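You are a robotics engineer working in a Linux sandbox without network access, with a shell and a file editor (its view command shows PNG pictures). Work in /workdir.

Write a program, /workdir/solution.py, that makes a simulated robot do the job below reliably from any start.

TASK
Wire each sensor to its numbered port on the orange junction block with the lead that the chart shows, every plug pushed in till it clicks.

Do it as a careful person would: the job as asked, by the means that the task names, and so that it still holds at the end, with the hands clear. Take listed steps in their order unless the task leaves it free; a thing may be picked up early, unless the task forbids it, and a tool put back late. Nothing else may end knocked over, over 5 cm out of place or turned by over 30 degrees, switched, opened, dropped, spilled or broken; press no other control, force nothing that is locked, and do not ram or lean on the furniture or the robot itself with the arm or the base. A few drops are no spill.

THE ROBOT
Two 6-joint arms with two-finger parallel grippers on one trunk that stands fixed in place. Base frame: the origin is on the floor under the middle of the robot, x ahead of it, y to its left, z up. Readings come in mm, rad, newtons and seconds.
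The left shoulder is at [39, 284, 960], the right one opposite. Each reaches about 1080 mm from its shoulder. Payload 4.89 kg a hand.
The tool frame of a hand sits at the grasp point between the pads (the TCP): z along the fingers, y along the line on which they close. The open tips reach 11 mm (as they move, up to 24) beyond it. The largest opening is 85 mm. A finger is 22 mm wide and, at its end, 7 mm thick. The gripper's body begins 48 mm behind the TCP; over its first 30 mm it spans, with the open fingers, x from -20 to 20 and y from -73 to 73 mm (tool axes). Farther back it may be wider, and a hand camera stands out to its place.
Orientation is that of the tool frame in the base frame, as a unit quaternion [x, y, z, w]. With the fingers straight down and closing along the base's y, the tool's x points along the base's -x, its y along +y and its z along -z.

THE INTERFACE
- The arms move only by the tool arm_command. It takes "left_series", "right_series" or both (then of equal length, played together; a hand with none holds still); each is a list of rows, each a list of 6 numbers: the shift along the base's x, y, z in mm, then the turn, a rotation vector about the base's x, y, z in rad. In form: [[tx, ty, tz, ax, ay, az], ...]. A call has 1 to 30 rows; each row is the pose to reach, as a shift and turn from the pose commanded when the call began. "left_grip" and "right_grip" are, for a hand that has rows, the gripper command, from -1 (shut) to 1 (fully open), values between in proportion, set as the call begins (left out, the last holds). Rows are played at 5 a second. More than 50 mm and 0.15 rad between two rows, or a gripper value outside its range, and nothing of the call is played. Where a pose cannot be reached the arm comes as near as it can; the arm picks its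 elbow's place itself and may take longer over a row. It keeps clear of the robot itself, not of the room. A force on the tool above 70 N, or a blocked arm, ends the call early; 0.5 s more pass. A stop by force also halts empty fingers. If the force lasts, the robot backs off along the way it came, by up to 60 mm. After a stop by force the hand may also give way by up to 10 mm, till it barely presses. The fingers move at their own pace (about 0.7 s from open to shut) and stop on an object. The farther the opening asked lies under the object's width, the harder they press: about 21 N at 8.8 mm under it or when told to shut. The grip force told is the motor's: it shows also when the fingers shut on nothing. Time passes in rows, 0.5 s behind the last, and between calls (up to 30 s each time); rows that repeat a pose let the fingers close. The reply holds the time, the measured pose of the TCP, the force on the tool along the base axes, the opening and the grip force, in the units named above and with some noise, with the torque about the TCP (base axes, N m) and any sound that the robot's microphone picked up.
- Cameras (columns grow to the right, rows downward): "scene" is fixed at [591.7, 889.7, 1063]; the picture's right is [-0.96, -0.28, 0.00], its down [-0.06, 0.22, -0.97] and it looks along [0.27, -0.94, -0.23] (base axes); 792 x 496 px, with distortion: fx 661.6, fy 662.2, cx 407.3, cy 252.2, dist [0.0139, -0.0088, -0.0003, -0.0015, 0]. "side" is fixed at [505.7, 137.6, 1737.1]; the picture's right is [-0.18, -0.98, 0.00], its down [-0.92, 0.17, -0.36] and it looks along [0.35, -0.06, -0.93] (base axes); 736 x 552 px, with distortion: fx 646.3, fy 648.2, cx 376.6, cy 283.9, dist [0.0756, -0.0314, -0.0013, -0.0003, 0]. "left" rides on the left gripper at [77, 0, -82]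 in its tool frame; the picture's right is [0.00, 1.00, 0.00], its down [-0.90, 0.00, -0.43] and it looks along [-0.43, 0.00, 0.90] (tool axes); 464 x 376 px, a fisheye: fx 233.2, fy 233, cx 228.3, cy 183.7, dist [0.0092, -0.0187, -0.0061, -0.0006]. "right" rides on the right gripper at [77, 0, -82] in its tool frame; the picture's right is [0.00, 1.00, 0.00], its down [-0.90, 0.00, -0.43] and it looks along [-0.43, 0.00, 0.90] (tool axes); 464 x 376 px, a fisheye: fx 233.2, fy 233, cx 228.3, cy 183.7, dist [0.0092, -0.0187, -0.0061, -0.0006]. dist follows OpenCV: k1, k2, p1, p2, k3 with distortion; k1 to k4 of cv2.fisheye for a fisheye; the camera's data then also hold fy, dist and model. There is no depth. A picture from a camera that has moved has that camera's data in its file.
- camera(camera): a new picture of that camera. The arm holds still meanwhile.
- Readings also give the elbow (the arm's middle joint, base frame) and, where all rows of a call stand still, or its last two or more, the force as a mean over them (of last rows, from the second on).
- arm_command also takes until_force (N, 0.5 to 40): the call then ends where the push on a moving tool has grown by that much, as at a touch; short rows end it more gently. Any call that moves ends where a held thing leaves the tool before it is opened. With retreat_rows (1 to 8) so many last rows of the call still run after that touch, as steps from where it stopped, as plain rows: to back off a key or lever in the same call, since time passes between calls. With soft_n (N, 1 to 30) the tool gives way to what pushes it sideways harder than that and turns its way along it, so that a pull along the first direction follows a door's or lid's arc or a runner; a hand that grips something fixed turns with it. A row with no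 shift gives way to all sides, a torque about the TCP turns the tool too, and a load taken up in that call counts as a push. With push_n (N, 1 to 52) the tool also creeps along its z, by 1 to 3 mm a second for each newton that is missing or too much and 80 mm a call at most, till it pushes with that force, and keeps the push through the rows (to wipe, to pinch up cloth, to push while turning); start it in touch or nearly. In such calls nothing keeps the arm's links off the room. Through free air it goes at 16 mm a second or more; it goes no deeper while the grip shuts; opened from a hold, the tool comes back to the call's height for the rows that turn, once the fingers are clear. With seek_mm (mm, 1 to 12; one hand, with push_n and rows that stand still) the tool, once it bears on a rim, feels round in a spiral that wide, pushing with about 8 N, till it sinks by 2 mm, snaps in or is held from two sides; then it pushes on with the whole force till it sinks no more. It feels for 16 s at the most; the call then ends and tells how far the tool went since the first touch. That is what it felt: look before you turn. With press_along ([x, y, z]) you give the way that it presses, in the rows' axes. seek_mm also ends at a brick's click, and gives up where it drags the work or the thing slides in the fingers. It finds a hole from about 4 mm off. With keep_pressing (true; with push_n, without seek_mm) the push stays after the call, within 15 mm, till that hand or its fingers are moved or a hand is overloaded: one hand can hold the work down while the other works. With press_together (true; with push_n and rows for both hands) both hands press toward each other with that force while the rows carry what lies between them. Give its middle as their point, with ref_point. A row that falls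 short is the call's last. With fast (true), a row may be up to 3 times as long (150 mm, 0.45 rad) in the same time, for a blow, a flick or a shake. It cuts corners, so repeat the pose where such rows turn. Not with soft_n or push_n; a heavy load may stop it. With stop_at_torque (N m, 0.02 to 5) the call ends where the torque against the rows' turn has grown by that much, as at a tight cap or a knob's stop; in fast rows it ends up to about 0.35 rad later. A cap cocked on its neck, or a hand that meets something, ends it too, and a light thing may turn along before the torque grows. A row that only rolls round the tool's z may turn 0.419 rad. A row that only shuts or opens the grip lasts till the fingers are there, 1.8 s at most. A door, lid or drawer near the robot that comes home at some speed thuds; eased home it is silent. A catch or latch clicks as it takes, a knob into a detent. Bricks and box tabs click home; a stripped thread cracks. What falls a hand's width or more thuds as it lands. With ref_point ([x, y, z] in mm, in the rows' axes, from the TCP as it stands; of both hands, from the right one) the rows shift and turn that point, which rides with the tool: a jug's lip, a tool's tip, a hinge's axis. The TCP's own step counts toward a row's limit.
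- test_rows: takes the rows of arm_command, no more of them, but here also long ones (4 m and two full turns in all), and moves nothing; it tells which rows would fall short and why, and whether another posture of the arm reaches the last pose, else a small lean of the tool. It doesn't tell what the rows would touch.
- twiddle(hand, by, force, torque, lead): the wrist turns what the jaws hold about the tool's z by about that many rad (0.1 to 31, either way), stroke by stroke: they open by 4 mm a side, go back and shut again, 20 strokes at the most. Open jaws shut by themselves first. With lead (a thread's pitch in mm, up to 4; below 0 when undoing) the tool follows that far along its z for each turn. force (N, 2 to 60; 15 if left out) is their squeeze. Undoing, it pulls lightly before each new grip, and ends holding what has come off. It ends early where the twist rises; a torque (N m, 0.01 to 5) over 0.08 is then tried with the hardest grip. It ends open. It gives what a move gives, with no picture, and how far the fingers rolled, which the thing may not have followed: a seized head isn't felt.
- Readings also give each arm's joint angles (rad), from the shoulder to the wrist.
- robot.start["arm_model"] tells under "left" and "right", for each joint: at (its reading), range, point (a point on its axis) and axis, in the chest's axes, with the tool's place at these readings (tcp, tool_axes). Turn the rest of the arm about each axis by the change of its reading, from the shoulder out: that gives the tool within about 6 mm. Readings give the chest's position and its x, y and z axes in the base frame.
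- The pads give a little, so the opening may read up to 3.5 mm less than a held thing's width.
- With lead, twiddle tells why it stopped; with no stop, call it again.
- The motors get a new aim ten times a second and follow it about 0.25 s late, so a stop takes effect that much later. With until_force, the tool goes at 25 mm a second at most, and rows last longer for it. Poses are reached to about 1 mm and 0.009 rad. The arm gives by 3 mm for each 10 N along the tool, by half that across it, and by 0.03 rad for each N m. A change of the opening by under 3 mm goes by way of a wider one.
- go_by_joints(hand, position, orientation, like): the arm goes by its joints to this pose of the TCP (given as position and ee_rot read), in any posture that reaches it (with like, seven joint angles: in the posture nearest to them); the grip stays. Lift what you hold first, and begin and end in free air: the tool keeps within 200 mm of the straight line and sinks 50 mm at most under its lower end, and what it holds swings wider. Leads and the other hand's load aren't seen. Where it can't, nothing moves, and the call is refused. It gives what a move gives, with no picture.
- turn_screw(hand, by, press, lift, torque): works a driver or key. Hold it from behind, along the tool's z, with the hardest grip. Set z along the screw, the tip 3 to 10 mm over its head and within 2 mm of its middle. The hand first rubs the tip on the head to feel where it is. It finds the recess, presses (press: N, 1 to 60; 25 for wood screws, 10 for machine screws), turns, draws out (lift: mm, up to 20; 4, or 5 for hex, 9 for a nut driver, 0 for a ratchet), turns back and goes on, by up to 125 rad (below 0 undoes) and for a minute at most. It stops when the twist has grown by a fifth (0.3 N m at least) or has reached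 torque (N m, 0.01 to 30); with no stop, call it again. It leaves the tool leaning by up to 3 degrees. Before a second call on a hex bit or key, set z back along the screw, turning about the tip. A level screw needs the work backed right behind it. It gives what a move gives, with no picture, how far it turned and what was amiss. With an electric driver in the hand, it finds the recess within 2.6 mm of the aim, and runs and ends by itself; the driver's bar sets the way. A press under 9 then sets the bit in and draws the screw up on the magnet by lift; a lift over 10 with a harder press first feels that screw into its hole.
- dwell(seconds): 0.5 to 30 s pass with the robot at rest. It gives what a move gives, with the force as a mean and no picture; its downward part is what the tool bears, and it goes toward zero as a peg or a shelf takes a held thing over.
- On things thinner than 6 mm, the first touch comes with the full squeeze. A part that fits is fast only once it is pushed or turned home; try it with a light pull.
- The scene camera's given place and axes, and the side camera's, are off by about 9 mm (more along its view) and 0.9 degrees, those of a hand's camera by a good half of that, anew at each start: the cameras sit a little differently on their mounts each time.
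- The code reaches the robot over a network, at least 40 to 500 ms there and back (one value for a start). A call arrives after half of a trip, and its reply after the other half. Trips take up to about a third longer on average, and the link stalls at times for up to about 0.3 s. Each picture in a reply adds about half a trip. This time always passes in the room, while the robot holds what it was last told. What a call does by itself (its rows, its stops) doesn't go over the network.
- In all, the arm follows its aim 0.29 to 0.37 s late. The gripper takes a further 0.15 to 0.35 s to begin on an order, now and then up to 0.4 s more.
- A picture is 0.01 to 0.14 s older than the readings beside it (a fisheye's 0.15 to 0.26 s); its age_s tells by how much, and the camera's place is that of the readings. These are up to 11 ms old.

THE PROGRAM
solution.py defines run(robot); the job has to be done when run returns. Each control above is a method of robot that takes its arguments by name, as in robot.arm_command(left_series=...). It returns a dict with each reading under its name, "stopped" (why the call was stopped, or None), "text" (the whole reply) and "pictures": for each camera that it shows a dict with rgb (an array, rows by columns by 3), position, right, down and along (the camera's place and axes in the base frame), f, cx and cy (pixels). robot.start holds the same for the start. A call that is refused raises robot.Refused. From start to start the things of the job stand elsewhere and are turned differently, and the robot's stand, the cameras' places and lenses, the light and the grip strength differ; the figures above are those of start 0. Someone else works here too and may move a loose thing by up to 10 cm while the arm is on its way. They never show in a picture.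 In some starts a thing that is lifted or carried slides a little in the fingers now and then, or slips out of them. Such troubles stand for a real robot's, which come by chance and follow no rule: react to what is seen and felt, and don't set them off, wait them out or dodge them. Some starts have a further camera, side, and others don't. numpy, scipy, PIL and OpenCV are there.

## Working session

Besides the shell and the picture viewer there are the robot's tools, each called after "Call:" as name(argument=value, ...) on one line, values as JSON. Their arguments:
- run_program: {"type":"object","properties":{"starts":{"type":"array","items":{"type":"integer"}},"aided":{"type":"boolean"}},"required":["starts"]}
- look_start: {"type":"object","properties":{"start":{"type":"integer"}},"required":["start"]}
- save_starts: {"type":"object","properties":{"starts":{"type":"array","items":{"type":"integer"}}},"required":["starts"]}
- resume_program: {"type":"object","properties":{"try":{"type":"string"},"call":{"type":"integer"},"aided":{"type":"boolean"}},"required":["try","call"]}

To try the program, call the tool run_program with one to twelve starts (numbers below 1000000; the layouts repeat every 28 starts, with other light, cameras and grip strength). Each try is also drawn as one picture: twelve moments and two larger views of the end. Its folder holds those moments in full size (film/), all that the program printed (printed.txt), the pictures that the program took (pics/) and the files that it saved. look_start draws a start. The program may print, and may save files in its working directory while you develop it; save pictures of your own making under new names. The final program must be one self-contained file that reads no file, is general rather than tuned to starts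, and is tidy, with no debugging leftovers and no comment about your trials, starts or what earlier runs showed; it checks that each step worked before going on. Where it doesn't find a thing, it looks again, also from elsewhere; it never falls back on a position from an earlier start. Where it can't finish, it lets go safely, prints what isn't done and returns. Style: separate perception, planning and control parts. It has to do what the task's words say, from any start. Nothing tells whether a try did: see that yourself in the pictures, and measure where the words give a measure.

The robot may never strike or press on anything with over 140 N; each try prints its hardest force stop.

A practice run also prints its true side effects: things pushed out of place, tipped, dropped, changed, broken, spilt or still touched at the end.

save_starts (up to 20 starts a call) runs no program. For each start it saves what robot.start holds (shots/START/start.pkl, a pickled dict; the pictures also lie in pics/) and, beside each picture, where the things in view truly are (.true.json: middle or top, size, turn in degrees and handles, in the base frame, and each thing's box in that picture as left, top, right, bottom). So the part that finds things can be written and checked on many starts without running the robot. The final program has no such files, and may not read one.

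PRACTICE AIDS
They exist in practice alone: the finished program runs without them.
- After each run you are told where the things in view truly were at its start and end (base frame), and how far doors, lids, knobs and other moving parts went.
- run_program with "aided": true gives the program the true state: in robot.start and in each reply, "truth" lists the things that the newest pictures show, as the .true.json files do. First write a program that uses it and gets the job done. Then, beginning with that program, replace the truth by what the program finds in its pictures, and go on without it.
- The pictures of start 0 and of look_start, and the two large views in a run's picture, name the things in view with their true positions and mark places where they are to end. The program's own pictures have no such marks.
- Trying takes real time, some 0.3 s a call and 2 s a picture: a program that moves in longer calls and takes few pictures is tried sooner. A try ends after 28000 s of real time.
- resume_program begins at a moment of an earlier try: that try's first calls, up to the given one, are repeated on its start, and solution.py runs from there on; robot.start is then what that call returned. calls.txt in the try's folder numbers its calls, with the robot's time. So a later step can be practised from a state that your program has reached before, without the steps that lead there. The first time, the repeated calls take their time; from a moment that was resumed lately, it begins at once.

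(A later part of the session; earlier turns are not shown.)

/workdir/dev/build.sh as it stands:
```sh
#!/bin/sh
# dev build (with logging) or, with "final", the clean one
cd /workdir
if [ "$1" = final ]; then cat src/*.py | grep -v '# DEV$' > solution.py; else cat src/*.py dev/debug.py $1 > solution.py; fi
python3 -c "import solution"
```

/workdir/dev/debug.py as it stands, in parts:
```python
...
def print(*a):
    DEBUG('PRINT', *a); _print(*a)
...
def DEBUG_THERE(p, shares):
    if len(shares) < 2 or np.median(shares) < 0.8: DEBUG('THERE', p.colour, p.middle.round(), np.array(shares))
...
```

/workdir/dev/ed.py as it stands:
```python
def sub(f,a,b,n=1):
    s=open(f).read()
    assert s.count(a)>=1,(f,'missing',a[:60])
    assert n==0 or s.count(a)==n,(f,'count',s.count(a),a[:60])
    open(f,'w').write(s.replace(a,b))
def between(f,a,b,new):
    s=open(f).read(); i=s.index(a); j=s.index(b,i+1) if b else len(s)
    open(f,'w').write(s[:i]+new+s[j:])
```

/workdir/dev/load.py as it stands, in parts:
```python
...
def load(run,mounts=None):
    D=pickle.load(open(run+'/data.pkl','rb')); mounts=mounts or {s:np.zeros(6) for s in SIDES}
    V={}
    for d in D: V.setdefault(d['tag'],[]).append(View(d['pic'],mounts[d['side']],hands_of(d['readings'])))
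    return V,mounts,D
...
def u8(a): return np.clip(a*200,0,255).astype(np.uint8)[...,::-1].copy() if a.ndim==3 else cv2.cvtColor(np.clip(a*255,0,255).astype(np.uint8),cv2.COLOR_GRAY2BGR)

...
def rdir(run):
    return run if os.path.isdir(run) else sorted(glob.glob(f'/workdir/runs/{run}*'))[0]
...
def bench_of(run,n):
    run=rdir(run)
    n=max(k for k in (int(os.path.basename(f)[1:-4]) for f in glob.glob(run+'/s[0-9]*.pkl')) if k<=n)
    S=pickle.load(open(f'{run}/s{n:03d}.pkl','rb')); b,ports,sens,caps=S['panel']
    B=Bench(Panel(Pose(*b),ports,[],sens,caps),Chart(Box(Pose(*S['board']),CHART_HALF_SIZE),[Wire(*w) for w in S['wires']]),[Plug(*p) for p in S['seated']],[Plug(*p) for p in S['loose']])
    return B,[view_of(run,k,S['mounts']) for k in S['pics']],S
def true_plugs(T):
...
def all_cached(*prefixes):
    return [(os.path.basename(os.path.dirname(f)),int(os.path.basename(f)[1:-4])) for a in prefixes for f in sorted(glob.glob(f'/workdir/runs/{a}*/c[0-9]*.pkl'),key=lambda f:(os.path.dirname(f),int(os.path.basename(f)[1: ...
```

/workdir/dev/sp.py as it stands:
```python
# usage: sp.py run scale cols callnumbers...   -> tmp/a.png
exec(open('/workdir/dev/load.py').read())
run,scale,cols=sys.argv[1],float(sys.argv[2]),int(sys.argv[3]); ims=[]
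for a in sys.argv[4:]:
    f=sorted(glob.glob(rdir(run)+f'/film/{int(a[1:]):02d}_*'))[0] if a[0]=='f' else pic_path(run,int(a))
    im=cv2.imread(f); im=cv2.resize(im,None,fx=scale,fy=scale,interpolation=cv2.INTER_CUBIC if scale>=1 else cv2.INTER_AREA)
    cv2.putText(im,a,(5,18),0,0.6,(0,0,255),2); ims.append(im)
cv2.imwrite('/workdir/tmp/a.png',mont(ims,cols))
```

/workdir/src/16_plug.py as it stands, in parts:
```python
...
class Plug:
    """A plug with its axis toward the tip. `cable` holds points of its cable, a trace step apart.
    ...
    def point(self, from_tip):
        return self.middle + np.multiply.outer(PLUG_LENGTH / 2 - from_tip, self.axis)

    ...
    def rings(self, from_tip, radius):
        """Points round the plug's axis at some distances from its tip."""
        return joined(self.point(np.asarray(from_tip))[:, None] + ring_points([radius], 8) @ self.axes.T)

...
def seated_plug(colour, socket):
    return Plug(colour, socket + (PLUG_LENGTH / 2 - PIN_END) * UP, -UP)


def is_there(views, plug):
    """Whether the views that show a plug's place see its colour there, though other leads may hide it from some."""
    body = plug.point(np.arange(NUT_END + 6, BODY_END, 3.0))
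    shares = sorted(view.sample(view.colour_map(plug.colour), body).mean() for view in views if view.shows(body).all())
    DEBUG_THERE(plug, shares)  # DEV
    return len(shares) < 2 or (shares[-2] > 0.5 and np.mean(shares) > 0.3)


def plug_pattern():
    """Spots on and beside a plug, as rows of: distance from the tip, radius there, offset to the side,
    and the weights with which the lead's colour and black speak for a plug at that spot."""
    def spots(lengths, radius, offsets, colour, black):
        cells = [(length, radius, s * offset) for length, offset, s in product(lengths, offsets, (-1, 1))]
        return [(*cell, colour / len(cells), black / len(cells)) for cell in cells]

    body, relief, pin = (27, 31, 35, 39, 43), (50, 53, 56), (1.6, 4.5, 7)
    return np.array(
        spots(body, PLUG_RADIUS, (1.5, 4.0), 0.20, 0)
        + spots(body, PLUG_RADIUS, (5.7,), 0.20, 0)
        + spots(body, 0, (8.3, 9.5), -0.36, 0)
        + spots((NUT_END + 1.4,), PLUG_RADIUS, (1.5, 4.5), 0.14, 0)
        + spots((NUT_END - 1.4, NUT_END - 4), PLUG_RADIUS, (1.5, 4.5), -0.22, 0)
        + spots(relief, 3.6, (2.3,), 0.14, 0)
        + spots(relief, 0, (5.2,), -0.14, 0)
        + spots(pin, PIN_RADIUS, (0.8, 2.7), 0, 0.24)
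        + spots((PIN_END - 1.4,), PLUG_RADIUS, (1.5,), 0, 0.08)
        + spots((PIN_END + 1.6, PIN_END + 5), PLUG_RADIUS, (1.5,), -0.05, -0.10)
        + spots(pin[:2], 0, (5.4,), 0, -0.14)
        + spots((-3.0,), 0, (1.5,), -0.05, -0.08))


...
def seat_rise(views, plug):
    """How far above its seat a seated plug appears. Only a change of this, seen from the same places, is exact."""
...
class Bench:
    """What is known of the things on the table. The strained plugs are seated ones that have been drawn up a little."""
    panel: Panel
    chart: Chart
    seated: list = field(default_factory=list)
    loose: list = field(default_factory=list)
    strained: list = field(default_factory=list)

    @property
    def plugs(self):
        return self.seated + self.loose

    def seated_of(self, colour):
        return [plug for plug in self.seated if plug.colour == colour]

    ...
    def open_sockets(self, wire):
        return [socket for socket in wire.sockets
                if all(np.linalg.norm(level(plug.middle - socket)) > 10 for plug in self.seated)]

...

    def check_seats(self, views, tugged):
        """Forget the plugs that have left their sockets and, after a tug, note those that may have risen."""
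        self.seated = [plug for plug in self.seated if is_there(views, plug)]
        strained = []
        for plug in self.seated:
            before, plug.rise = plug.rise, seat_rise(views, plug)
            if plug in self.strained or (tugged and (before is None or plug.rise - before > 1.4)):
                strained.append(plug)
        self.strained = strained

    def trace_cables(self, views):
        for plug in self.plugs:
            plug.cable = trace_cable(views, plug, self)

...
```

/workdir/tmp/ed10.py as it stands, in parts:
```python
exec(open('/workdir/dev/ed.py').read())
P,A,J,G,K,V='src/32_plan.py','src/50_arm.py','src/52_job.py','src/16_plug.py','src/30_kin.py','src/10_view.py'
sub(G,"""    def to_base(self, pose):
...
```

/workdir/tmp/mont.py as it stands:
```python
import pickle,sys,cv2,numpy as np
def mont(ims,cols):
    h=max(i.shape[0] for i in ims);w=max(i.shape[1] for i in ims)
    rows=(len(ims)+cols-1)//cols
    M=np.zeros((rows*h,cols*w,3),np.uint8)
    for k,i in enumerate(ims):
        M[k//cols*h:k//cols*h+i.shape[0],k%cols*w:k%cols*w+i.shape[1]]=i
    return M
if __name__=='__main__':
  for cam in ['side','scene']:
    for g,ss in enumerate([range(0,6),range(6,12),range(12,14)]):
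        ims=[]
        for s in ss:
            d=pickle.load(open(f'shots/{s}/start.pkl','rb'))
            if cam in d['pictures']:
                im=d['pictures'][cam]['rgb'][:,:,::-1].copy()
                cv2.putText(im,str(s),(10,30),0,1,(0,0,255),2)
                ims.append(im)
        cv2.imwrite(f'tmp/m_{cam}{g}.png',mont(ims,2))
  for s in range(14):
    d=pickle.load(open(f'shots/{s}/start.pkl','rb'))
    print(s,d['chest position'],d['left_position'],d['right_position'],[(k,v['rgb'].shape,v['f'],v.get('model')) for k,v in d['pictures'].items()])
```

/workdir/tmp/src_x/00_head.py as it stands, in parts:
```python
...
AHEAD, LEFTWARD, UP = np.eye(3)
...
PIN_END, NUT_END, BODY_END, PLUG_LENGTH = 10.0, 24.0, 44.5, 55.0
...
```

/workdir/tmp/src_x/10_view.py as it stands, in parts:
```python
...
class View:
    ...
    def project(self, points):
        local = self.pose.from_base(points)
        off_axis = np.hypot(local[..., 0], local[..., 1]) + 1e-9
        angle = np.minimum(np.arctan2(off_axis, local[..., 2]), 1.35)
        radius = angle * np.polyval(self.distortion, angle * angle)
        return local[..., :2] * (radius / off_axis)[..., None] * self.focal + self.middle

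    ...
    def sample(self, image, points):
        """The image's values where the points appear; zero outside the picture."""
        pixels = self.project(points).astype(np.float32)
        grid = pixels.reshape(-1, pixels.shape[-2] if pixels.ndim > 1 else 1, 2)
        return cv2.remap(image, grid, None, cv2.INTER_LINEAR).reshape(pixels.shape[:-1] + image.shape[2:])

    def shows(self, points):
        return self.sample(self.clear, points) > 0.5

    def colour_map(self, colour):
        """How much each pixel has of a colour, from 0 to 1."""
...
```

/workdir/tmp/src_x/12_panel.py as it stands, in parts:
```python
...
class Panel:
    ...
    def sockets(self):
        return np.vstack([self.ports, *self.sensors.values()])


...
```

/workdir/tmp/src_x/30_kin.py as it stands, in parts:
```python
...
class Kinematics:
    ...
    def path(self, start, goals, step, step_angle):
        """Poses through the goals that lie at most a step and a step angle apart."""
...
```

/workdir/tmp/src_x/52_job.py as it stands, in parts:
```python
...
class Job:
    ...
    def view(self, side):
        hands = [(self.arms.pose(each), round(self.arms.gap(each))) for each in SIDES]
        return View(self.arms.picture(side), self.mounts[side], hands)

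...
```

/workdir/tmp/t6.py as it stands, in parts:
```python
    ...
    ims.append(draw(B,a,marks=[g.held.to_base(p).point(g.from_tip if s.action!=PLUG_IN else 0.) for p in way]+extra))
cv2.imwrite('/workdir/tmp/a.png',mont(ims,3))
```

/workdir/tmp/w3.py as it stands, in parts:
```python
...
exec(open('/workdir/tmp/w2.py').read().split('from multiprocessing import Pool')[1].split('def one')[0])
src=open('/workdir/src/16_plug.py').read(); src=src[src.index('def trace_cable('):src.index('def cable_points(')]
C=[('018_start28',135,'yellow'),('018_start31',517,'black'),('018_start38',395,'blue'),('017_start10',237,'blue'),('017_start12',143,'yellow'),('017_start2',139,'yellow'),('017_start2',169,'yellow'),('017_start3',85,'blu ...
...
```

```bash
cd /workdir; grep -H "MOVED\|not where it was\|slipped" runs/01[2-8]*/log.txt | cut -c1-170 | head -40; cat > tmp/w4.py <<'E'
# loose plugs that moved a lot between surveys though their lead was not handled
exec(open('/workdir/dev/load.py').read())
import re
for d in sorted(glob.glob('/workdir/runs/01[4-8]_start*')):
    fs=sorted(glob.glob(d+'/s[0-9]*.pkl'),key=lambda f:int(os.path.basename(f)[1:-4])); prev=None
    if not os.path.exists(d+'/log.txt'): continue
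    steps={int(m[1]):m[2] for m in re.finditer(r'\[(\d+) \d+s\] STEP \w+ (\w+)',open(d+'/log.txt').read())}
    for f in fs:
        S=pickle.load(open(f,'rb')); n=int(os.path.basename(f)[1:-4]); L=[Plug(*p) for p in S['loose']]
        if prev:
            for c in {p.colour for p in L}:
                a=[p for p in prev[1] if p.colour==c]; b=[p for p in L if p.colour==c]
                if len(a)==2 and len(b)==2 and steps.get(prev[0])!=c[:3]:
                    m=(b[0].middle+b[1].middle-a[0].middle-a[1].middle)/2
                    if np.linalg.norm(m)>25: print(os.path.basename(d),prev[0],n,'step',steps.get(prev[0]),'moved',c,m.round())
        prev=(n,L)
E
python3 tmp/w4.py
```

```text
runs/012_start7/log.txt:[294 824s] PRINT Trying again: the lead has slipped out of the left hand.
runs/012_start7/log.txt:[328 920s] PRINT Trying again: the lead has slipped out of the left hand.
runs/016_start10/log.txt:[391 1260s] PRINT Trying again: the blue plug is not where it was.
runs/016_start11/log.txt:[301 853s] PRINT Trying again: the lead has slipped out of the left hand.
runs/016_start4/log.txt:[465 1427s] PRINT Trying again: the lead has slipped out of the left hand.
runs/016_start4/log.txt:[498 1537s] PRINT Trying again: the lead has slipped out of the right hand.
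runs/016_start7/log.txt:[541 1533s] PRINT Trying again: the lead has slipped out of the right hand.
runs/017_start1/log.txt:[533 1611s] PRINT Trying again: the lead has slipped out of the left hand.
runs/017_start10/log.txt:[458 1497s] close 0.96 MOVED gre(168,64,0;-98)0.96 err [ 0.6 -0.3  0.1] tilt 90/90 ang 1
016_start12 193 229 step bla moved yellow [-24.  88.   0.]
016_start8 302 353 step bla moved yellow [ -80. -197.    0.]
017_start2 83 139 step blu moved yellow [-22. -89.   0.]
017_start8 339 396 step bla moved yellow [ 48. -39. -21.]
```

```bash
cd /workdir; cat > tmp/w5.py <<'E'
import glob,pickle,os,numpy as np
for d in sorted(glob.glob('/workdir/runs/01[678]_start*')):
    P={}
    for f in sorted(glob.glob(d+'/v[0-9]*.pkl'),key=lambda f:int(os.path.basename(f)[1:-4])):
        for t in pickle.load(open(f,'rb'))['truth'] or []:
            if 'plug' not in t['name'] and 'lead' not in t['name']: P.setdefault(t['name'],[]).append(t['centre'])
    print(os.path.basename(d),{k:(len(v),np.ptp(v,axis=0).round().tolist()) for k,v in P.items()})
E
python3 tmp/w5.py; sed -n 1,200p dev/debug.py
```

```text
016_start0 {'wiring chart': (106, [0.0, 0.0, 0.0])}
016_start10 {'wiring chart': (206, [0.0, 0.0, 0.0])}
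016_start11 {'wiring chart': (128, [0.0, 0.0, 0.0])}
016_start12 {'wiring chart': (86, [0.0, 0.0, 0.0])}
016_start13 {'wiring chart': (110, [0.0, 0.0, 0.0])}
016_start2 {'wiring chart': (152, [0.0, 0.0, 0.0])}
016_start4 {'wiring chart': (92, [0.0, 0.0, 0.0])}
016_start7 {'wiring chart': (110, [0.0, 0.0, 0.0])}
016_start8 {'wiring chart': (156, [0.0, 0.0, 0.0])}
017_start0 {'wiring chart': (96, [0.0, 0.0, 0.0])}
017_start1 {'wiring chart': (128, [0.0, 0.0, 0.0])}
017_start10 {'wiring chart': (122, [0.0, 0.0, 0.0])}
017_start12 {'wiring chart': (74, [0.0, 0.0, 0.0])}
017_start2 {'wiring chart': (144, [0.0, 0.0, 0.0])}
017_start3 {'wiring chart': (108, [0.0, 0.0, 0.0])}
017_start5 {'wiring chart': (96, [0.0, 0.0, 0.0])}
017_start6 {'wiring chart': (100, [0.0, 0.0, 0.0])}
017_start8 {'wiring chart': (150, [0.0, 0.0, 0.0])}
017_start9 {'wiring chart': (74, [0.0, 0.0, 0.0])}
018_start28 {'wiring chart': (102, [0.0, 0.0, 0.0])}
018_start29 {'wiring chart': (116, [0.0, 0.0, 0.0])}
018_start30 {'wiring chart': (130, [0.0, 0.0, 0.0])}
018_start31 {'wiring chart': (106, [0.0, 0.0, 0.0])}
018_start32 {'wiring chart': (74, [0.0, 0.0, 0.0])}
018_start33 {'wiring chart': (96, [0.0, 0.0, 0.0])}
018_start35 {'wiring chart': (116, [0.0, 0.0, 0.0])}
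018_start36 {'wiring chart': (122, [0.0, 0.0, 0.0])}
018_start38 {'wiring chart': (122, [0.0, 0.0, 0.0])}
018_start39 {'wiring chart': (120, [0.0, 0.0, 0.0])}
018_start41 {'wiring chart': (98, [0.0, 0.0, 0.0])}
018_start8 {'wiring chart': (110, [0.0, 0.0, 0.0])}


# ---- development aids ----
import pickle, time as _time
_S = dict(n=0, truth=None, calls=0, job=None, t0=_time.time())
_print = print
def DEBUG(*a):
    j = _S['job']
    with open('log.txt', 'a') as f:
        _print(f"[{_S['calls']} {j.arms.readings['clock'] if j else 0:.0f}s]", *[np.round(x, 2) if isinstance(x, (float, np.ndarray, np.floating)) else x for x in a], file=f)
def print(*a):
    DEBUG('PRINT', *a); _print(*a)
class _Spy:
    def __init__(s, robot, job): s._r = robot; s._j = job
    def __getattr__(s, k):
        v = getattr(s._r, k)
        if k in ('start', 'Refused'): return v
        def f(**kw):
            _S['calls'] += 1
            r = v(**kw)
            if k == 'camera':
                _S['truth'] = r.get('truth'); pic = dict(r['pictures'][kw['camera']]); pic.pop('rgb')
                pickle.dump(dict(side=kw['camera'], pic=pic, truth=r.get('truth'), readings={a: b for a, b in s._j.arms.readings.items() if a not in ('pictures', 'truth', 'text')}), open(f"v{_S['calls']:03d}.pkl", 'wb'))
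                _S.setdefault('pics', []).append(_S['calls']); _S.setdefault('truths', []).append(r.get('truth') or [])
            elif r.get('heard'): DEBUG('heard', r['heard'])
            return r
        return f
def true_plugs(T):
    out = []
    for t in T or []:
        if 'plug' in t['name']:
            col = t['name'].split()[0]; c = np.array(t['centre']); a = None
            for L in T:
                if L['name'] == col + ' lead':
                    cs = np.array(L['corners']); d = np.abs(np.linalg.norm(cs - c, axis=1) - 27.5)
                    if d.min() < 1.5: a = unit(c - cs[np.argmin(d)])
            out.append((col, c, a, t))
    return out
def _err(plug, T=None):
    T = [t for t in true_plugs(T or _S['truth']) if t[0] == plug.colour]
    if not T: return ''
    _, c, a, t = min(T, key=lambda t: np.linalg.norm(t[1] - plug.middle))
    return f"err {(plug.middle - c).round(1)} tilt {np.degrees(angle_between(plug.axis, -UP)):.0f}/{t['tilt']}" + (f" ang {np.degrees(angle_between(a, plug.axis)):.0f}" if a is not None else '')
def _where(job, p):
    l = job.bench.panel.block.from_base(p.middle)
    return f"{p.colour[:3]}({l[0]:.0f},{l[1]:.0f},{l[2] + 33:.0f};{np.degrees(np.arctan2(p.axis[1], p.axis[0])):.0f}){p.likeness:.2f}"
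def DEBUG_START(job):
    _S['job'] = job; job.arms.robot = _Spy(job.arms.robot, job)
def DEBUG_SURVEY(job):
    T = sum(_S['truths'][-len(job.views):], []); o = []
    for p in job.bench.loose:
        d = [np.linalg.norm(t[1] - p.middle) for t in true_plugs(T) if t[0] == p.colour]
        o.append(_where(job, p) + (f'!{min(d):.0f}' if d and min(d) > 3 else ''))
    DEBUG('survey', len(job.views), *o)
    b = job.bench; pl = lambda L: [(p.colour, p.middle, p.axis, p.likeness) for p in L]; P = b.panel
    pickle.dump(dict(mounts=job.mounts, pics=_S['pics'][-len(job.views):], seated=pl(b.seated), loose=pl(b.loose),
        panel=((P.block.place, P.block.axes), P.ports, P.sensors, P.caps), board=(b.chart.board.pose.place, b.chart.board.pose.axes),
        wires=[(w.colour, w.sockets) for w in b.chart.wires], efforts={k: (v.steps, v.failures) for k, v in job.efforts.items()}), open(f"s{_S['calls']:03d}.pkl", 'wb'))
def DEBUG_PLUG(job, tag, p): DEBUG(tag, _where(job, p), _err(p))
def _grip(g): return f"cost {g.cost:.1f} at {g.from_tip:.0f} open {g.opening:.0f} pitch {np.degrees(angle_between(g.held.axis, UP)):.0f} yaw {np.degrees(angle_between(g.held.to_base(g.way[-1]).axis, g.plug.axis)):.0f} roll {np.degrees(g.way[-1].axes[2, 1]):.0f}" + ' NUDGE' * (len(g.way) == 3)
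def DEBUG_STEP(job, s):
    DEBUG('STEP', s.grip.side, _where(job, s.plug), s.action.upper(), '' if s.socket is None else int(round(job.bench.panel.block.from_base(s.socket)[0])), _grip(s.grip))
def DEBUG_GRIP(job, g): DEBUG('grip', _grip(g))
def DEBUG_THERE(p, shares):
    if len(shares) < 2 or np.median(shares) < 0.8: DEBUG('THERE', p.colour, p.middle.round(), np.array(shares))
def DEBUG_HELD(job, side, held, seen):
    P = job.arms.pose(side)
    DEBUG(f"held {seen.likeness:.2f} dtip", P.axes @ (seen.tip - held.tip), f"dang {np.degrees(angle_between(held.axis, seen.axis)):.1f}", 'prior', _err(held.to_base(P)), 'seen', _err(seen.to_base(P)), 'F', job.arms.force(side))
    pickle.dump(dict(mounts=job.mounts, pics=_S['pics'][-2:], side=side, held=(held.colour, held.middle, held.axis)), open(f"h{_S['calls']:03d}.pkl", 'wb'))
def DEBUG_LOOK(job): [job.view(s) for s in SIDES]
def DEBUG_END(job): DEBUG('real', round(_time.time() - _S['t0']), 'cpu', round(_time.process_time()))
```

```bash
cd /workdir; cat > tmp/w5.py <<'E'
import glob,pickle,os,numpy as np
for d in sorted(glob.glob('/workdir/runs/018_start*')):
    P={}
    for f in sorted(glob.glob(d+'/v[0-9]*.pkl'),key=lambda f:int(os.path.basename(f)[1:-4]))[:20]:
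        for t in pickle.load(open(f,'rb'))['truth'] or []:
            if 'lead' in t['name']: P.setdefault(t['name'][:3],[]).append(t['centre'])
    print(os.path.basename(d),{k:(np.round(v[0][:2]).astype(int).tolist(),int(np.linalg.norm(np.ptp(v,axis=0)))) for k,v in P.items()})
E
python3 tmp/w5.py
```

```text
018_start28 {'yel': ([986, 301], 0), 'gre': ([868, -322], 0), 'bla': ([922, 400], 0), 'blu': ([921, -10], 0), 'pur': ([1012, -200], 0)}
018_start29 {'yel': ([998, 370], 0), 'gre': ([807, -297], 0), 'bla': ([849, 452], 0), 'blu': ([856, -62], 0), 'pur': ([928, -283], 0)}
018_start30 {'yel': ([909, 123], 0), 'gre': ([852, -381], 0), 'bla': ([831, 328], 0), 'blu': ([851, -121], 0), 'pur': ([953, -243], 0)}
018_start31 {'yel': ([945, 163], 0), 'gre': ([804, -410], 0), 'bla': ([887, 327], 0), 'blu': ([856, -164], 0), 'pur': ([957, -404], 0)}
018_start32 {'yel': ([1000, 225], 0), 'gre': ([880, -323], 0), 'bla': ([936, 419], 0), 'blu': ([874, 42], 0), 'pur': ([1004, -211], 0)}
018_start33 {'yel': ([973, 172], 0), 'gre': ([939, -360], 0), 'bla': ([919, 333], 0), 'blu': ([868, -37], 0), 'pur': ([969, -196], 0)}
018_start35 {'yel': ([988, 283], 0), 'gre': ([899, -415], 0), 'bla': ([828, 289], 0), 'blu': ([844, -137], 0), 'pur': ([930, -233], 0)}
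018_start36 {'yel': ([942, 31], 0), 'gre': ([880, -482], 0), 'bla': ([963, 237], 0), 'blu': ([922, -174], 0), 'pur': ([1042, -402], 0)}
018_start38 {'yel': ([973, 290], 0), 'gre': ([934, -297], 0), 'bla': ([938, 429], 0), 'blu': ([884, 13], 0), 'pur': ([984, -204], 0)}
018_start39 {'yel': ([972, 240], 0), 'gre': ([832, -381], 0), 'bla': ([829, 341], 0), 'blu': ([861, -136], 0), 'pur': ([925, -317], 0)}
018_start41 {'yel': ([951, 165], 0), 'gre': ([927, -398], 0), 'bla': ([859, 311], 0), 'blu': ([856, -156], 0), 'pur': ([949, -233], 0)}
018_start8 {'yel': ([942, 31], 0), 'gre': ([880, -482], 0), 'bla': ([963, 237], 0), 'blu': ([922, -173], 0), 'pur': ([1043, -401], 0)}
```

```bash
cd /workdir; grep -h THERE runs/01[678]*/log.txt | cut -c1-140 | head -20; cat > tmp/w6.py <<'E'
exec(open('/workdir/dev/load.py').read())
from multiprocessing import Pool
def shares(views,plug):
    body = plug.point(np.arange(NUT_END + 6, BODY_END, 3.0))
    return sorted(view.sample(view.colour_map(plug.colour), body).mean() for view in views if view.shows(body).all())
def one(a):
    B,V,S=bench_of(*a); V=V[:8]
    return [(a,'open',w.colour,shares(V,seated_plug(w.colour,s))) for w in B.chart.wires for s in B.open_sockets(w)]+[(a,'seat',p.colour,shares(V,p)) for p in B.seated]+[(a,'high',p.colour,shares(V,Plug(p.colour,p.middle-5*UP,p.axis))) for p in B.seated]
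with Pool(2) as P: R=sum(P.map(one,all_cached('017','018'),1),[])
pickle.dump(R,open('tmp/shares.pkl','wb'))
for k in ('open','seat','high'):
    X=[r for r in R if r[1]==k]; X.sort(key=lambda r:np.mean(r[3])*(-1 if k=='open' else 1))
    print(k,len(X),'min views',min(len(r[3]) for r in X),np.percentile([np.mean(r[3]) for r in X],[0,1,10,50,90,99,100]))
    for r in X[:5]: print(r[0],r[2],np.array(r[3]))
E
time python3 tmp/w6.py
```

```text
[333 1038s] THERE blue [ 799. -162.  798.] [0. 0. 0. 0. 0. 0. 0.]
[333 1038s] THERE blue [800. -21. 798.] [0. 0. 0. 0. 0. 0. 0.]
[726 2402s] THERE green [801. -90. 798.] [0.03 0.42 0.51 0.57 0.67 1.   1.   1.  ]
[762 2524s] THERE green [801. -90. 798.] [0.02 0.23 0.36 0.58 0.77 1.   1.   1.  ]
[237 763s] THERE black [799. -97. 798.] [0.   0.01 0.48 0.62 0.83 0.84 1.  ]
[288 928s] THERE black [799. -97. 798.] [0.   0.06 0.54 0.6  0.79 0.85 1.  ]
[341 1102s] THERE black [799. -97. 798.] [0.   0.06 0.5  0.6  0.79 0.82 1.  ]
[395 1272s] THERE black [799. -97. 798.] [0.   0.01 0.52 0.59 0.65 0.86 1.  ]
[454 1467s] THERE black [799. -97. 798.] [0.   0.02 0.5  0.61 0.72 0.82 1.  ]
[509 1668s] THERE black [799. -97. 798.] [0.   0.   0.49 0.53 0.57 0.79 1.  ]
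[562 1835s] THERE black [799. -97. 798.] [0.   0.02 0.52 0.59 0.68 0.83 1.  ]
[618 2018s] THERE black [799. -97. 798.] [0.   0.03 0.52 0.62 0.74 0.85 1.  ]
[504 1497s] THERE black [800.  29. 798.] [0.   0.68 0.76 0.8  0.96 0.99 1.  ]
[614 1838s] THERE black [800.  29. 798.] [0.   0.69 0.72 0.79 0.95 0.99 1.  ]
[669 1999s] THERE black [800.  29. 798.] [0.05 0.69 0.78 0.79 0.92 0.98 1.  ]
[339 1111s] THERE yellow [800. 170. 798.] [0.   0.   0.   0.   0.   0.12 0.14]
[552 1673s] THERE black [800.  29. 798.] [0.   0.08 0.28 0.36 0.37 1.   1.  ]
[612 1867s] THERE black [800.  29. 798.] [0.04 0.05 0.25 0.37 0.42 1.   1.  ]
[668 2041s] THERE black [800.  29. 798.] [0.01 0.1  0.22 0.3  0.43 0.99 1.  ]
[721 2203s] THERE black [800.  29. 798.] [0.01 0.11 0.26 0.29 0.49 1.   1.  ]
open 1515 min views 7 [0.   0.   0.   0.   0.02 0.1  0.12]
('017_start8', 151) black [0.   0.   0.   0.07 0.09 0.15 0.54]
('017_start1', 82) black [0.   0.   0.   0.03 0.14 0.22 0.42]
('017_start8', 199) black [0.   0.   0.   0.03 0.08 0.15 0.52]
('017_start8', 339) black [0.   0.   0.   0.03 0.09 0.14 0.51]
('018_start36', 296) black [0.   0.   0.   0.02 0.08 0.14 0.53]
seat 1405 min views 7 [0.43 0.71 0.88 1.   1.   1.   1.  ]
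('018_start36', 668) black [0.01 0.1  0.22 0.3  0.43 0.99 1.  ]
('018_start36', 552) black [0.   0.08 0.28 0.36 0.37 1.   1.  ]
('018_start36', 612) black [0.04 0.05 0.25 0.37 0.42 1.   1.  ]
('018_start36', 721) black [0.01 0.11 0.26 0.29 0.49 1.   1.  ]
('018_start36', 776) black [0.04 0.14 0.25 0.28 0.53 0.98 1.  ]
high 1405 min views 7 [0.43 0.64 0.86 1.   1.   1.   1.  ]
('018_start36', 668) black [0.   0.03 0.11 0.41 0.54 0.96 0.98]
('018_start36', 721) black [0.   0.03 0.17 0.41 0.51 0.97 1.  ]
('018_start36', 552) black [0.   0.05 0.06 0.51 0.56 0.97 0.98]
('018_start36', 776) black [0.   0.14 0.2  0.4  0.53 0.94 0.97]
('018_start36', 612) black [0.   0.09 0.18 0.48 0.6  0.95 0.99]
real	2m31.543s
user	4m54.167s
sys	0m5.246s
```

```bash
cd /workdir; cat > tmp/w7.py <<'E'
exec(open('/workdir/dev/load.py').read())
R=pickle.load(open('tmp/shares.pkl','rb'))
X=[r for r in R if r[1]=='seat']; X.sort(key=lambda r:np.mean(r[3]))
seen=set(); ims=[]
for r in X:
    k=(r[0][0],r[2])
    if k in seen: continue
    seen.add(k); print(r[0],r[2],np.array(r[3]))
    if len(seen)<=5:
        B,V,S=bench_of(*r[0])
        def sh(v,p): return v.sample(v.colour_map(p.colour), p.point(np.arange(NUT_END + 6, BODY_END, 3.0))).mean()
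        p=min(B.seated_of(r[2]),key=lambda p:sum(sh(v,p) for v in V))
        for v in V[:8]:
            c=v.project(p.point(35.0)); im=cv2.resize(cv2.getRectSubPix(u8(v.rgb),(44,44),(float(c[0]),float(c[1]))),None,fx=4,fy=4,interpolation=cv2.INTER_NEAREST)
            for q in v.project(p.point(np.array([30.,42.]))): cv2.circle(im,tuple(((q-c)*4+88).astype(int)),2,(255,255,255),-1)
            cv2.putText(im,f'{sh(v,p):.2f}',(2,14),0,0.5,(255,255,0),2); ims.append(im)
    if len(seen)>11: break
cv2.imwrite('tmp/a.png',mont(ims,8))
E
python3 tmp/w7.py
```

```text
('018_start36', 668) black [0.01 0.1  0.22 0.3  0.43 0.99 1.  ]
('017_start10', 509) black [0.   0.   0.49 0.53 0.57 0.79 1.  ]
('018_start38', 343) black [0.   0.03 0.92 0.96 1.   1.   1.  ]
('017_start12', 614) black [0.   0.69 0.72 0.79 0.95 0.99 1.  ]
('018_start41', 602) black [0.22 0.4  1.   1.   1.   1.   1.  ]
('018_start8', 654) black [0.   0.91 0.94 0.97 0.99 1.   1.  ]
('017_start8', 704) black [0.11 0.72 1.   1.   1.   1.   1.  ]
('018_start35', 233) black [0.2  0.74 0.97 0.99 1.   1.   1.  ]
('018_start28', 543) black [0.38 0.57 1.   1.   1.   1.   1.  ]
('018_start33', 618) black [0.31 0.7  0.95 1.   1.   1.   1.  ]
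('017_start9', 233) black [0.17 0.81 1.   1.   1.   1.   1.  ]
('017_start1', 354) black [0. 1. 1. 1. 1. 1. 1.]
```

View /workdir/tmp/a.png

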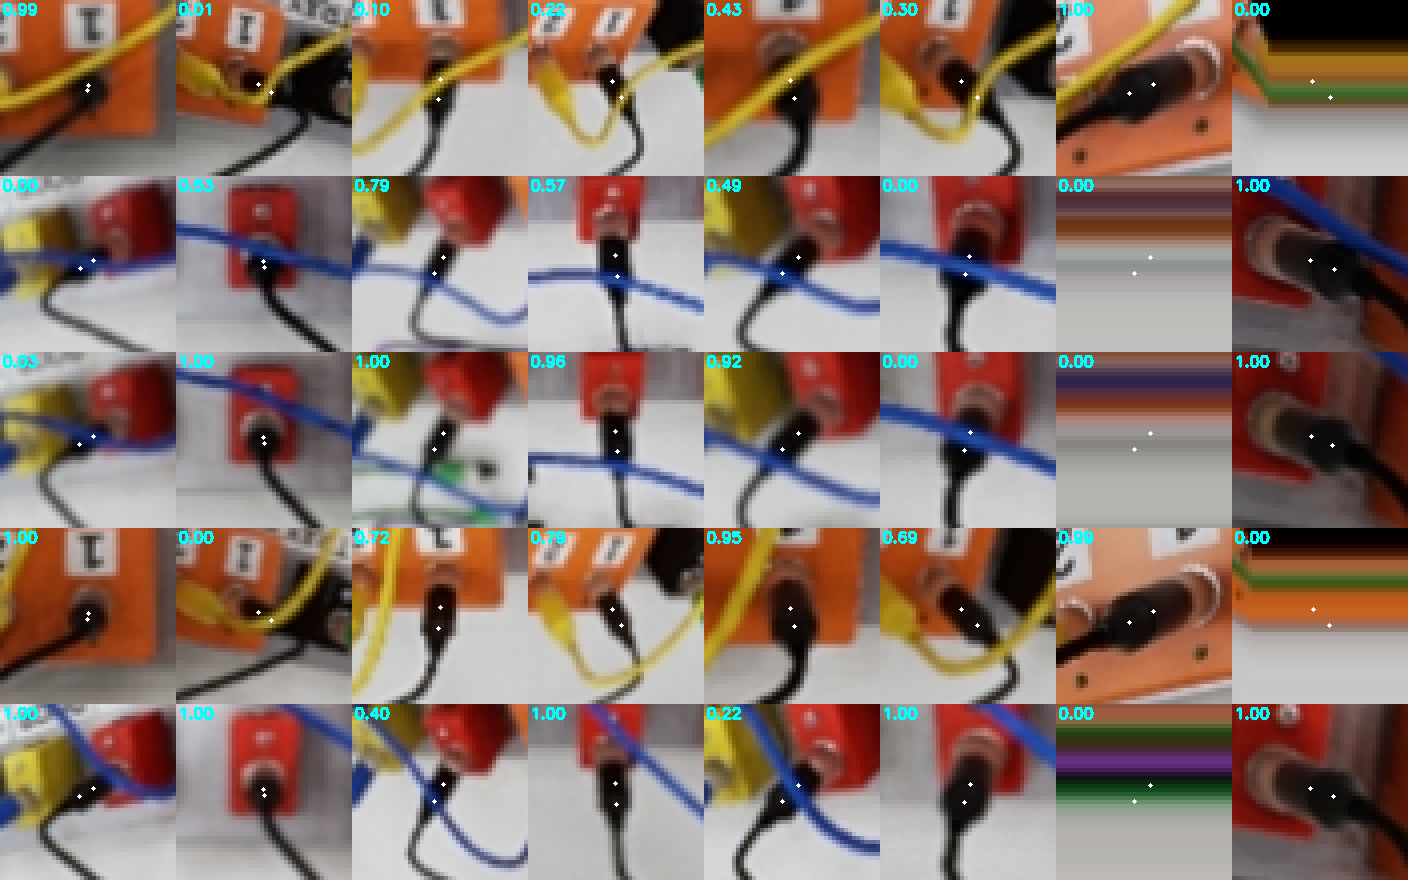

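```bash
cd /workdir; cat > tmp/w8.py <<'E'
exec(open('/workdir/dev/load.py').read())
from multiprocessing import Pool
R=pickle.load(open('tmp/shares.pkl','rb'))
S_=sorted((r for r in R if r[1]=='seat'),key=lambda r:np.mean(r[3]))[:30]; O=sorted((r for r in R if r[1]=='open'),key=lambda r:-np.mean(r[3]))
A=sorted({r[0] for r in S_+O[:25]+[r for r in O if r[2]!='black'][:20]})
VAR={'line':lambda p:p.point(np.arange(30,44.5,3.0)),'long':lambda p:p.point(np.arange(27,56,2.0)),'ring':lambda p:p.rings(np.arange(28,45,4.0),4.0),'hi':lambda p:p.rings(np.arange(34,51,4.0),3.5)}
def stats(V,p):
    out={}
    for k,f in VAR.items():
        b=f(p); s=np.array([v.sample(v.colour_map(p.colour),b) for v in V if v.shows(b).all()])
        out[k+' mean']=s.mean(); out[k+' q75']=np.percentile(s,75,axis=1).mean(); out[k+' q75med']=np.median(np.percentile(s,75,axis=1))
    return out
def one(a):
    B,V,S=bench_of(*a); V=V[:8]
    return [(a,'open',w.colour,stats(V,seated_plug(w.colour,s))) for w in B.chart.wires for s in B.open_sockets(w)]+[(a,'seat',p.colour,stats(V,p)) for p in B.seated]
with Pool(2) as P: R=sum(P.map(one,A,1),[])
for k in R[0][3]:
    o=max((r for r in R if r[1]=='open'),key=lambda r:r[3][k]); s=min((r for r in R if r[1]=='seat'),key=lambda r:r[3][k])
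    print(k,'open max %.2f'%o[3][k],o[0],o[2],'seat min %.2f'%s[3][k],s[0],s[2])
E
time python3 tmp/w8.py
```

```text
line mean open max 0.12 ('017_start8', 151) black seat min 0.43 ('018_start36', 668) black
line q75 open max 0.22 ('017_start8', 151) black seat min 0.55 ('018_start36', 668) black
line q75med open max 0.14 ('017_start1', 30) black seat min 0.53 ('018_start36', 776) black
long mean open max 0.11 ('017_start9', 30) black seat min 0.55 ('017_start10', 509) black
long q75 open max 0.20 ('018_start35', 85) black seat min 0.86 ('017_start12', 614) black
long q75med open max 0.10 ('018_start36', 156) black seat min 0.97 ('018_start36', 721) black
ring mean open max 0.10 ('017_start1', 82) black seat min 0.40 ('018_start36', 668) black
ring q75 open max 0.16 ('018_start36', 259) black seat min 0.57 ('018_start36', 668) black
ring q75med open max 0.12 ('017_start8', 151) black seat min 0.50 ('018_start36', 668) black
hi mean open max 0.11 ('018_start35', 30) black seat min 0.46 ('017_start10', 509) black
hi q75 open max 0.21 ('017_start5', 30) black seat min 0.71 ('018_start36', 668) black
hi q75med open max 0.08 ('017_start8', 151) black seat min 0.75 ('017_start10', 395) black
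real	0m41.045s
user	1m17.045s
sys	0m1.440s
```

```bash
cd /workdir; cat > tmp/e.py <<'E'
exec(open('/workdir/dev/ed.py').read())
f='src/16_plug.py'
between(f,'def is_there(','def plug_pattern(','''def presence(views, plug):
    """How surely the views show a plug at its place, from 0 to 1. Other cables may hide a good part of it."""
    body = plug.point(np.arange(NUT_END + 3, PLUG_LENGTH + 1, 2.0))
    shares = [np.percentile(view.sample(view.colour_map(plug.colour), body), 75) for view in views if view.shows(body).all()]
    DEBUG_THERE(plug, shares)  # DEV
    return np.mean(shares) if shares else 0.5


''')
between(f,'    def check_seats(','    def trace_cables(','''    def check_seats(self, views, tugged):
        """Forget the plugs that have left their sockets. Doubt those that stand in theirs without a click and,
        after a tug, those that may have risen."""
        seats = [seated_plug(wire.colour, socket) for wire in self.chart.wires for socket in self.open_sockets(wire)]
        unheard = [plug for plug in seats if presence(views, plug) > 0.75]
        self.seated = [plug for plug in self.seated if presence(views, plug) > 0.45] + unheard
        doubted, self.doubtful = self.doubtful + unheard, []
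        for plug in self.seated:
            before, plug.rise = plug.rise, seat_rise(views, plug)
            if plug in doubted or (tugged and (before is None or plug.rise - before > 1.4)):
                self.doubtful.append(plug)

''')
sub(f,'The strained plugs are seated ones that have been drawn up a little.','The doubtful plugs are seated ones that may not be quite home.')
sub(f,'    strained: list','    doubtful: list')
sub('src/32_plan.py','strained','doubtful',0)
sub('src/52_job.py','strained','doubtful',0)
sub('dev/debug.py','if len(shares) < 2 or np.median(shares) < 0.8:','if len(shares) < 2 or 0.25 < np.mean(shares) < 0.85:')
E
python3 tmp/e.py; grep -rn strained src dev | head; cat dev/mk.py; python3 dev/lg.py 018_start41 28 85 200
```

```text
# usage: mk.py RUN n 'code' : builds a solution.py that restores the bench of survey n and runs the code (for resume_program)
exec(open('/workdir/dev/load.py').read())
import base64
run,n,code=sys.argv[1],int(sys.argv[2]),sys.argv[3]
B,V,S=bench_of(run,n); B.trace_cables(V)
S['cables']=[p.cable for p in B.plugs]; S['rises']=[seat_rise(V,p) for p in B.seated]
open('/workdir/tmp/extra.py','w').write(f'''

def run(robot):
    import base64
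    S = pickle.loads(base64.b64decode({base64.b64encode(pickle.dumps(S))!r})); b, ports, sens, caps = S['panel']
    job = Job(robot); DEBUG_START(job); arms = job.arms; job.mounts = S['mounts']
    B = job.bench = Bench(Panel(Pose(*b), ports, [], sens, caps), Chart(Box(Pose(*S['board']), CHART_HALF_SIZE), [Wire(*w) for w in S['wires']]), [Plug(*p) for p in S['seated']], [Plug(*p) for p in S['loose']])
    for p, c in zip(B.plugs, S['cables']): p.cable = c
    for p, c in zip(B.seated, S['rises']): p.rise = c
    def seat(colour, x): B.seated.append(seated_plug(colour, min(B.panel.sockets, key=lambda s: abs(B.panel.block.from_base(s)[0] - x))))
    def steps(k):
        for _ in range(k):
            job.survey(); s = next_step(B, arms.kinematics, job.efforts)
            if s is None: return
            DEBUG_STEP(job, s); job.do(s)
    {code}
    DEBUG_LOOK(job)
''')
os.system('sh /workdir/dev/build.sh tmp/extra.py')
[30 38s] survey 8 pur(74,158,0;98)0.71 pur(69,203,0;98)0.68 blu(18,80,0;120)0.74 blu(-4,119,0;119)0.73 bla(-193,68,0;-98)0.78 bla(-187,112,0;-97)0.75 gre(256,99,0;114)0.73 gre(238,140,0;114)0.72 yel(-
[30 38s] STEP right blu(18,80,0;120)0.74 PLUG IN 240 cost 0.0 at 33 open 26 pitch 45 yaw 0 roll 0
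[34 60s] close 0.95 blu(18,80,0;120)0.79 err [-0.4 -1.1 0. ] tilt 90/90 ang 1
[36 64s] close 0.96 blu(18,80,0;119)0.84 err [-0.3 -1. 0. ] tilt 90/90 ang 1
[37 66s] grip cost 0.0 at 33 open 26 pitch 45 yaw 0 roll 0
[39 69s] landed [ 0.26 -0.01 -0.47] [-0.6 -0.5 -1.1]
[40 71s] gap 14.4 42.4 [ 0.51 -0.02 0.59]
[53 120s] held 0.68 dtip [-0.62 -0.31 0.15] dang 0.2 prior err [-0.1 -0.4 -0. ] tilt 0/0 ang 0 seen err [-0.6 -0.7 0.1] tilt 0/0 ang 0 F [ 0.2 -0.2 -0.3]
[60 145s] low [-0.43 0.72 2.65] [ 0. -0.3 -0.6]
[62 148s] touch [ 0.93 -0.15 -4.24] [ 0. -0.4 -4.3]
[63 148s] heard snap
[63 152s] push 10.66 [-1.88 -0.44 10.51] ['snap']
[83 201s] survey 8 pur(74,158,0;99)0.71 pur(69,203,0;98)0.69 blu(-3,120,0;117)0.73 bla(-193,68,0;-97)0.78 bla(-187,113,0;-97)0.76 gre(256,99,0;114)0.73 gre(238,141,0;114)0.61 yel(-42,175,0;-92)0.68 ye
[83 201s] STEP right blu(-3,120,0;117)0.73 PLUG IN 100 cost 0.5 at 33 open 28 pitch 45 yaw 6 roll -0
pics [29, 30, 34, 36, 52, 53, 73, 74, 76, 77, 79, 80, 82, 83]
```

```bash
cd /workdir; python3 dev/mk.py 018_start41 30 'job.let_go("right"); steps(2); job.survey()'
```

```text
(no output)
```

Call:
resume_program(try="018_start41", call=62, aided=true)

```text
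start 41: the program ran to its end; ended at 455 s after 104 calls; force stops 0; side effects: none; picture: runs/019_start41/film.png
truly, at the start (base frame, mm): yellow lead middle [951.0, 165.0, 743.0]; yellow plug middle [925.0, 22.0, 747.0], turned 177.0 degrees; yellow plug middle [970.0, 21.0, 747.0], turned 177.0 degrees; green lead middle [927.0, -398.0, 743.0]; green plug middle [849.0, -276.0, 747.0], turned -163.0 degrees; green plug middle [891.0, -258.0, 747.0], turned -159.0 degrees; black lead middle [859.0, 311.0, 743.0]; black plug middle [818.0, 172.0, 747.0], turned 171.0 degrees; black plug middle [862.0, 166.0, 747.0], turned 171.0 degrees; blue lead middle [856.0, -156.0, 743.0]; blue plug middle [830.0, -38.0, 747.0], turned -152.0 degrees; blue plug middle [870.0, -16.0, 747.0], turned -152.0 degrees; purple lead middle [949.0, -233.0, 743.0]; purple plug middle [908.0, -94.0, 747.0], turned -174.0 degrees; purple plug middle [953.0, -88.0, 747.0], turned -174.0 degrees
truly, at the end (base frame, mm): yellow lead middle [951.0, 165.0, 743.0]; yellow plug middle [925.0, 22.0, 747.0], turned 177.0 degrees; yellow plug middle [970.0, 21.0, 747.0], turned 177.0 degrees; green lead middle [927.0, -398.0, 743.0]; green plug middle [849.0, -276.0, 747.0], turned -159.0 degrees; green plug middle [891.0, -258.0, 747.0], turned -162.0 degrees; black lead middle [859.0, 311.0, 743.0]; black plug middle [818.0, 172.0, 747.0], turned 171.0 degrees; black plug middle [862.0, 166.0, 747.0], turned 171.0 degrees; blue lead middle [864.0, -209.0, 778.0]; blue plug middle [752.0, -260.0, 801.0], turned 2.0 degrees; blue plug middle [870.0, -18.0, 747.0], turned -151.0 degrees; purple lead middle [949.0, -233.0, 743.0]; purple plug middle [908.0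, -94.0, 747.0], turned -174.0 degrees; purple plug middle [953.0, -88.0, 747.0], turned -175.0 degrees; wiring chart middle [1120.0, -70.0, 873.0], turned -84.0 degrees
```

```bash
cd /workdir; ls runs | tail -3; cut -c1-220 runs/019*/log.txt
```

```text
018_start41
018_start8
019_start41
[19 195s] survey 8 pur(74,158,0;99)0.71 pur(69,203,0;98)0.67 blu(-4,121,0;117)0.73 bla(-193,68,0;-97)0.77 bla(-187,113,0;-97)0.74 gre(256,99,0;114)0.71 gre(238,140,0;114)0.62 yel(-42,175,0;-91)0.69 yel(-41,220,0;-91)0.65
[19 195s] STEP right blu(240,0,51;-180)0.00 PRESS AGAIN  cost 0.0 at 33 open 24 pitch 45 yaw 0 roll 0
[24 220s] grip cost 0.0 at 33 open 24 pitch 45 yaw 0 roll 0
[25 223s] landed [ 0.53  1.21 -0.59] [ 0.3  0.1 -0.6]
[26 226s] landed [-0.92 -0.02 -1.34] [ 0.4  0.8 -0.3]
[27 228s] gap 14.8 43.3 [0.12 0.72 0.21]
[31 235s] TUG stopped in row 2 (ri [0.4 0.2 3.5] [ 732.1 -260.9  804.6]
[60 319s] survey 8 pur(74,158,0;99)0.72 pur(69,203,0;98)0.69 blu(-3,120,0;119)0.73 bla(-193,68,0;-97)0.78 bla(-187,113,0;-97)0.77 gre(256,99,0;113)0.69 gre(238,140,0;114)0.64 yel(-42,175,0;-92)0.68 yel(-41,220,0;-91)0.66
[60 319s] STEP right blu(240,0,51;-180)0.00 PRESS AGAIN  cost 0.0 at 33 open 24 pitch 45 yaw 0 roll 0
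[65 344s] grip cost 0.0 at 33 open 24 pitch 45 yaw 0 roll 0
[66 346s] landed [ 0.33  0.61 -0.39] [-1.1 -0.9  0.1]
[67 349s] landed [-0.72 -0.02 -0.34] [-0.7  0.3 -0.5]
[68 351s] gap 14.3 42.6 [0.07 0.21 0.24]
[72 359s] TUG stopped in row 3 (ri [-1.7  0.4  1.7] [ 731.6 -260.9  804.7]
[102 443s] survey 8 pur(74,158,0;99)0.72 pur(69,203,0;98)0.67 blu(-2,120,0;119)0.73 bla(-193,68,0;-98)0.77 bla(-187,113,0;-97)0.74 gre(256,99,0;113)0.70 gre(238,140,0;114)0.63 yel(-42,175,0;-92)0.67 yel(-41,220,0;-91)0.6
```

```bash
cd /workdir; cat > tmp/w9.py <<'E'
exec(open('/workdir/dev/load.py').read())
d=rdir(sys.argv[1]); last=None
for f in sorted(glob.glob(d+'/v[0-9]*.pkl'),key=lambda f:int(os.path.basename(f)[1:-4])):
    for c,m,a,t in true_plugs(pickle.load(open(f,'rb'))['truth']):
        if c==sys.argv[2] and m[2]>780:
            s=f"{m} {a} {t['tilt']}"
            if s!=last: print(os.path.basename(f),s)
            last=s
E
python3 tmp/w9.py 019 blue; grep -h "PRESS" -A8 runs/01[5678]*/log.txt | grep -v survey | cut -c1-140 | head -60; python3 dev/sp.py 019 1.5 2 13 19 54 60
```

```text
v009.pkl [ 750. -260.  803.] [ 0.04  0.   -1.  ] 0
v033.pkl [ 750. -261.  803.] [-0.04  0.   -1.  ] 2
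v050.pkl [ 754. -261.  802.] [-0.11  0.   -0.99] 8
v074.pkl [ 753. -260.  801.] [-0.07  0.   -1.  ] 6
v092.pkl [ 752. -260.  801.] [-0.11  0.   -0.99] 6
[211 638s] STEP right blu(101,-0,51;-180)0.00 PRESS AGAIN  cost 0.0 at 33 open 24 pitch 45 yaw 0 roll 0
[216 661s] grip cost 0.0 at 33 open 24 pitch 45 yaw 0 roll 0
[217 664s] landed [-0.33 -0.06  0.35] [-0.3  0.1  0.5]
[218 667s] landed [-0.38 -0.11  0.1 ] [-0.6 -0.3 -0.3]
[219 669s] gap 14.8 34.1 [-0.13  1.7   0.08]
[223 677s] TUG stopped in row 3 (ri [1.1 0.5 2.6] [781.4 -21.3 804.8]
[260 805s] STEP right blu(241,-0,51;-180)0.00 FLIP  cost 4.7 at 255 open 26 pitch 126 yaw 0 roll 15
[265 831s] grip cost 4.7 at 255 open 26 pitch 126 yaw 0 roll 15
--
[281 882s] STEP right bla(175,0,50;-180)0.00 PRESS AGAIN  cost 0.0 at 33 open 24 pitch 45 yaw 0 roll 0
[286 904s] grip cost 0.0 at 33 open 24 pitch 45 yaw 0 roll 0
[287 906s] landed [-0.31 -0.68 -0.26] [ 0.6  0.6 -0.4]
[288 910s] landed [-0.46  0.54  0.59] [-0.3  0.8  1.7]
[289 912s] gap 15.5 31.4 [-0.35  0.81  1.59]
[311 969s] STEP left yel(-42,175,0;-92)0.61 PLUG IN -241 cost 0.0 at 33 open 26 pitch 45 yaw 0 roll 0
[315 988s] close 0.92 yel(-43,175,0;-91)0.69 err [0.9 0.3 0.5] tilt 90/90 ang 1
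[317 992s] close 0.93 yel(-43,175,0;-91)0.76 err [0.8 0.3 0.5] tilt 90/90 ang 1
--
[474 1496s] STEP right bla(175,0,50;-180)0.00 PRESS AGAIN  cost 0.0 at 33 open 24 pitch 45 yaw 0 roll 0
[479 1517s] grip cost 0.0 at 33 open 24 pitch 45 yaw 0 roll 0
[480 1519s] landed [-0.51 -0.88 -1.36] [ 0.5 -0.2  0. ]
[481 1522s] landed [-1.26  1.24  0.09] [-0.8  0.3  0.3]
[482 1524s] gap 15.7 32.0 [-0.16  0.05  1.  ]
[504 1583s] STEP right gre(155,107,0;-90)0.69 PLUG IN 20 cost 3.9 at 33 open 26 pitch 45 yaw 0 roll -0
[508 1607s] close 0.95 gre(155,108,0;-89)0.74 err [ 0.5 -0.5  0.5] tilt 90/90 ang 1
[510 1615s] close 0.99 gre(155,108,0;-89)0.80 err [ 0.5 -0.7  0.5] tilt 90/90 ang 1
--
[664 2115s] STEP right bla(175,0,50;-180)0.00 PRESS AGAIN  cost 0.0 at 33 open 24 pitch 45 yaw 0 roll 0
[669 2134s] grip cost 0.0 at 33 open 24 pitch 45 yaw 0 roll 0
[670 2136s] landed [-0.21 -0.48  1.14] [ 0.2 -0.3 -0.3]
[671 2139s] landed [0.24 0.04 0.09] [-0.6  1.1  0.3]
[672 2141s] gap 15.7 31.5 [-0.58  2.2   1.7 ]
[695 2207s] real 1791 cpu 135
[695 2207s] PRINT Not wired: []
--
[139 409s] STEP right blu(100,-0,50;-180)0.00 PRESS AGAIN  cost 0.0 at 33 open 24 pitch 45 yaw 0 roll 0
[144 434s] grip cost 0.0 at 33 open 24 pitch 45 yaw 0 roll 0
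[145 436s] landed [ 1.14 -0.81  0.19] [-0.3 -0.1  0. ]
[146 439s] landed [-1.01 -0.01 -0.96] [ 0.2  0.  -0.5]
[147 441s] gap 14.7 28.6 [0.16 0.25 0.43]
[169 499s] STEP right blu(240,0,50;-180)0.00 FLIP  cost 2.0 at 255 open 26 pitch 106 yaw 0 roll 0
[174 524s] grip cost 2.0 at 255 open 26 pitch 106 yaw 0 roll 0
[175 526s] landed [ 1.06 -0.52  0.56] [-0.3 -0.5  0.8]
```

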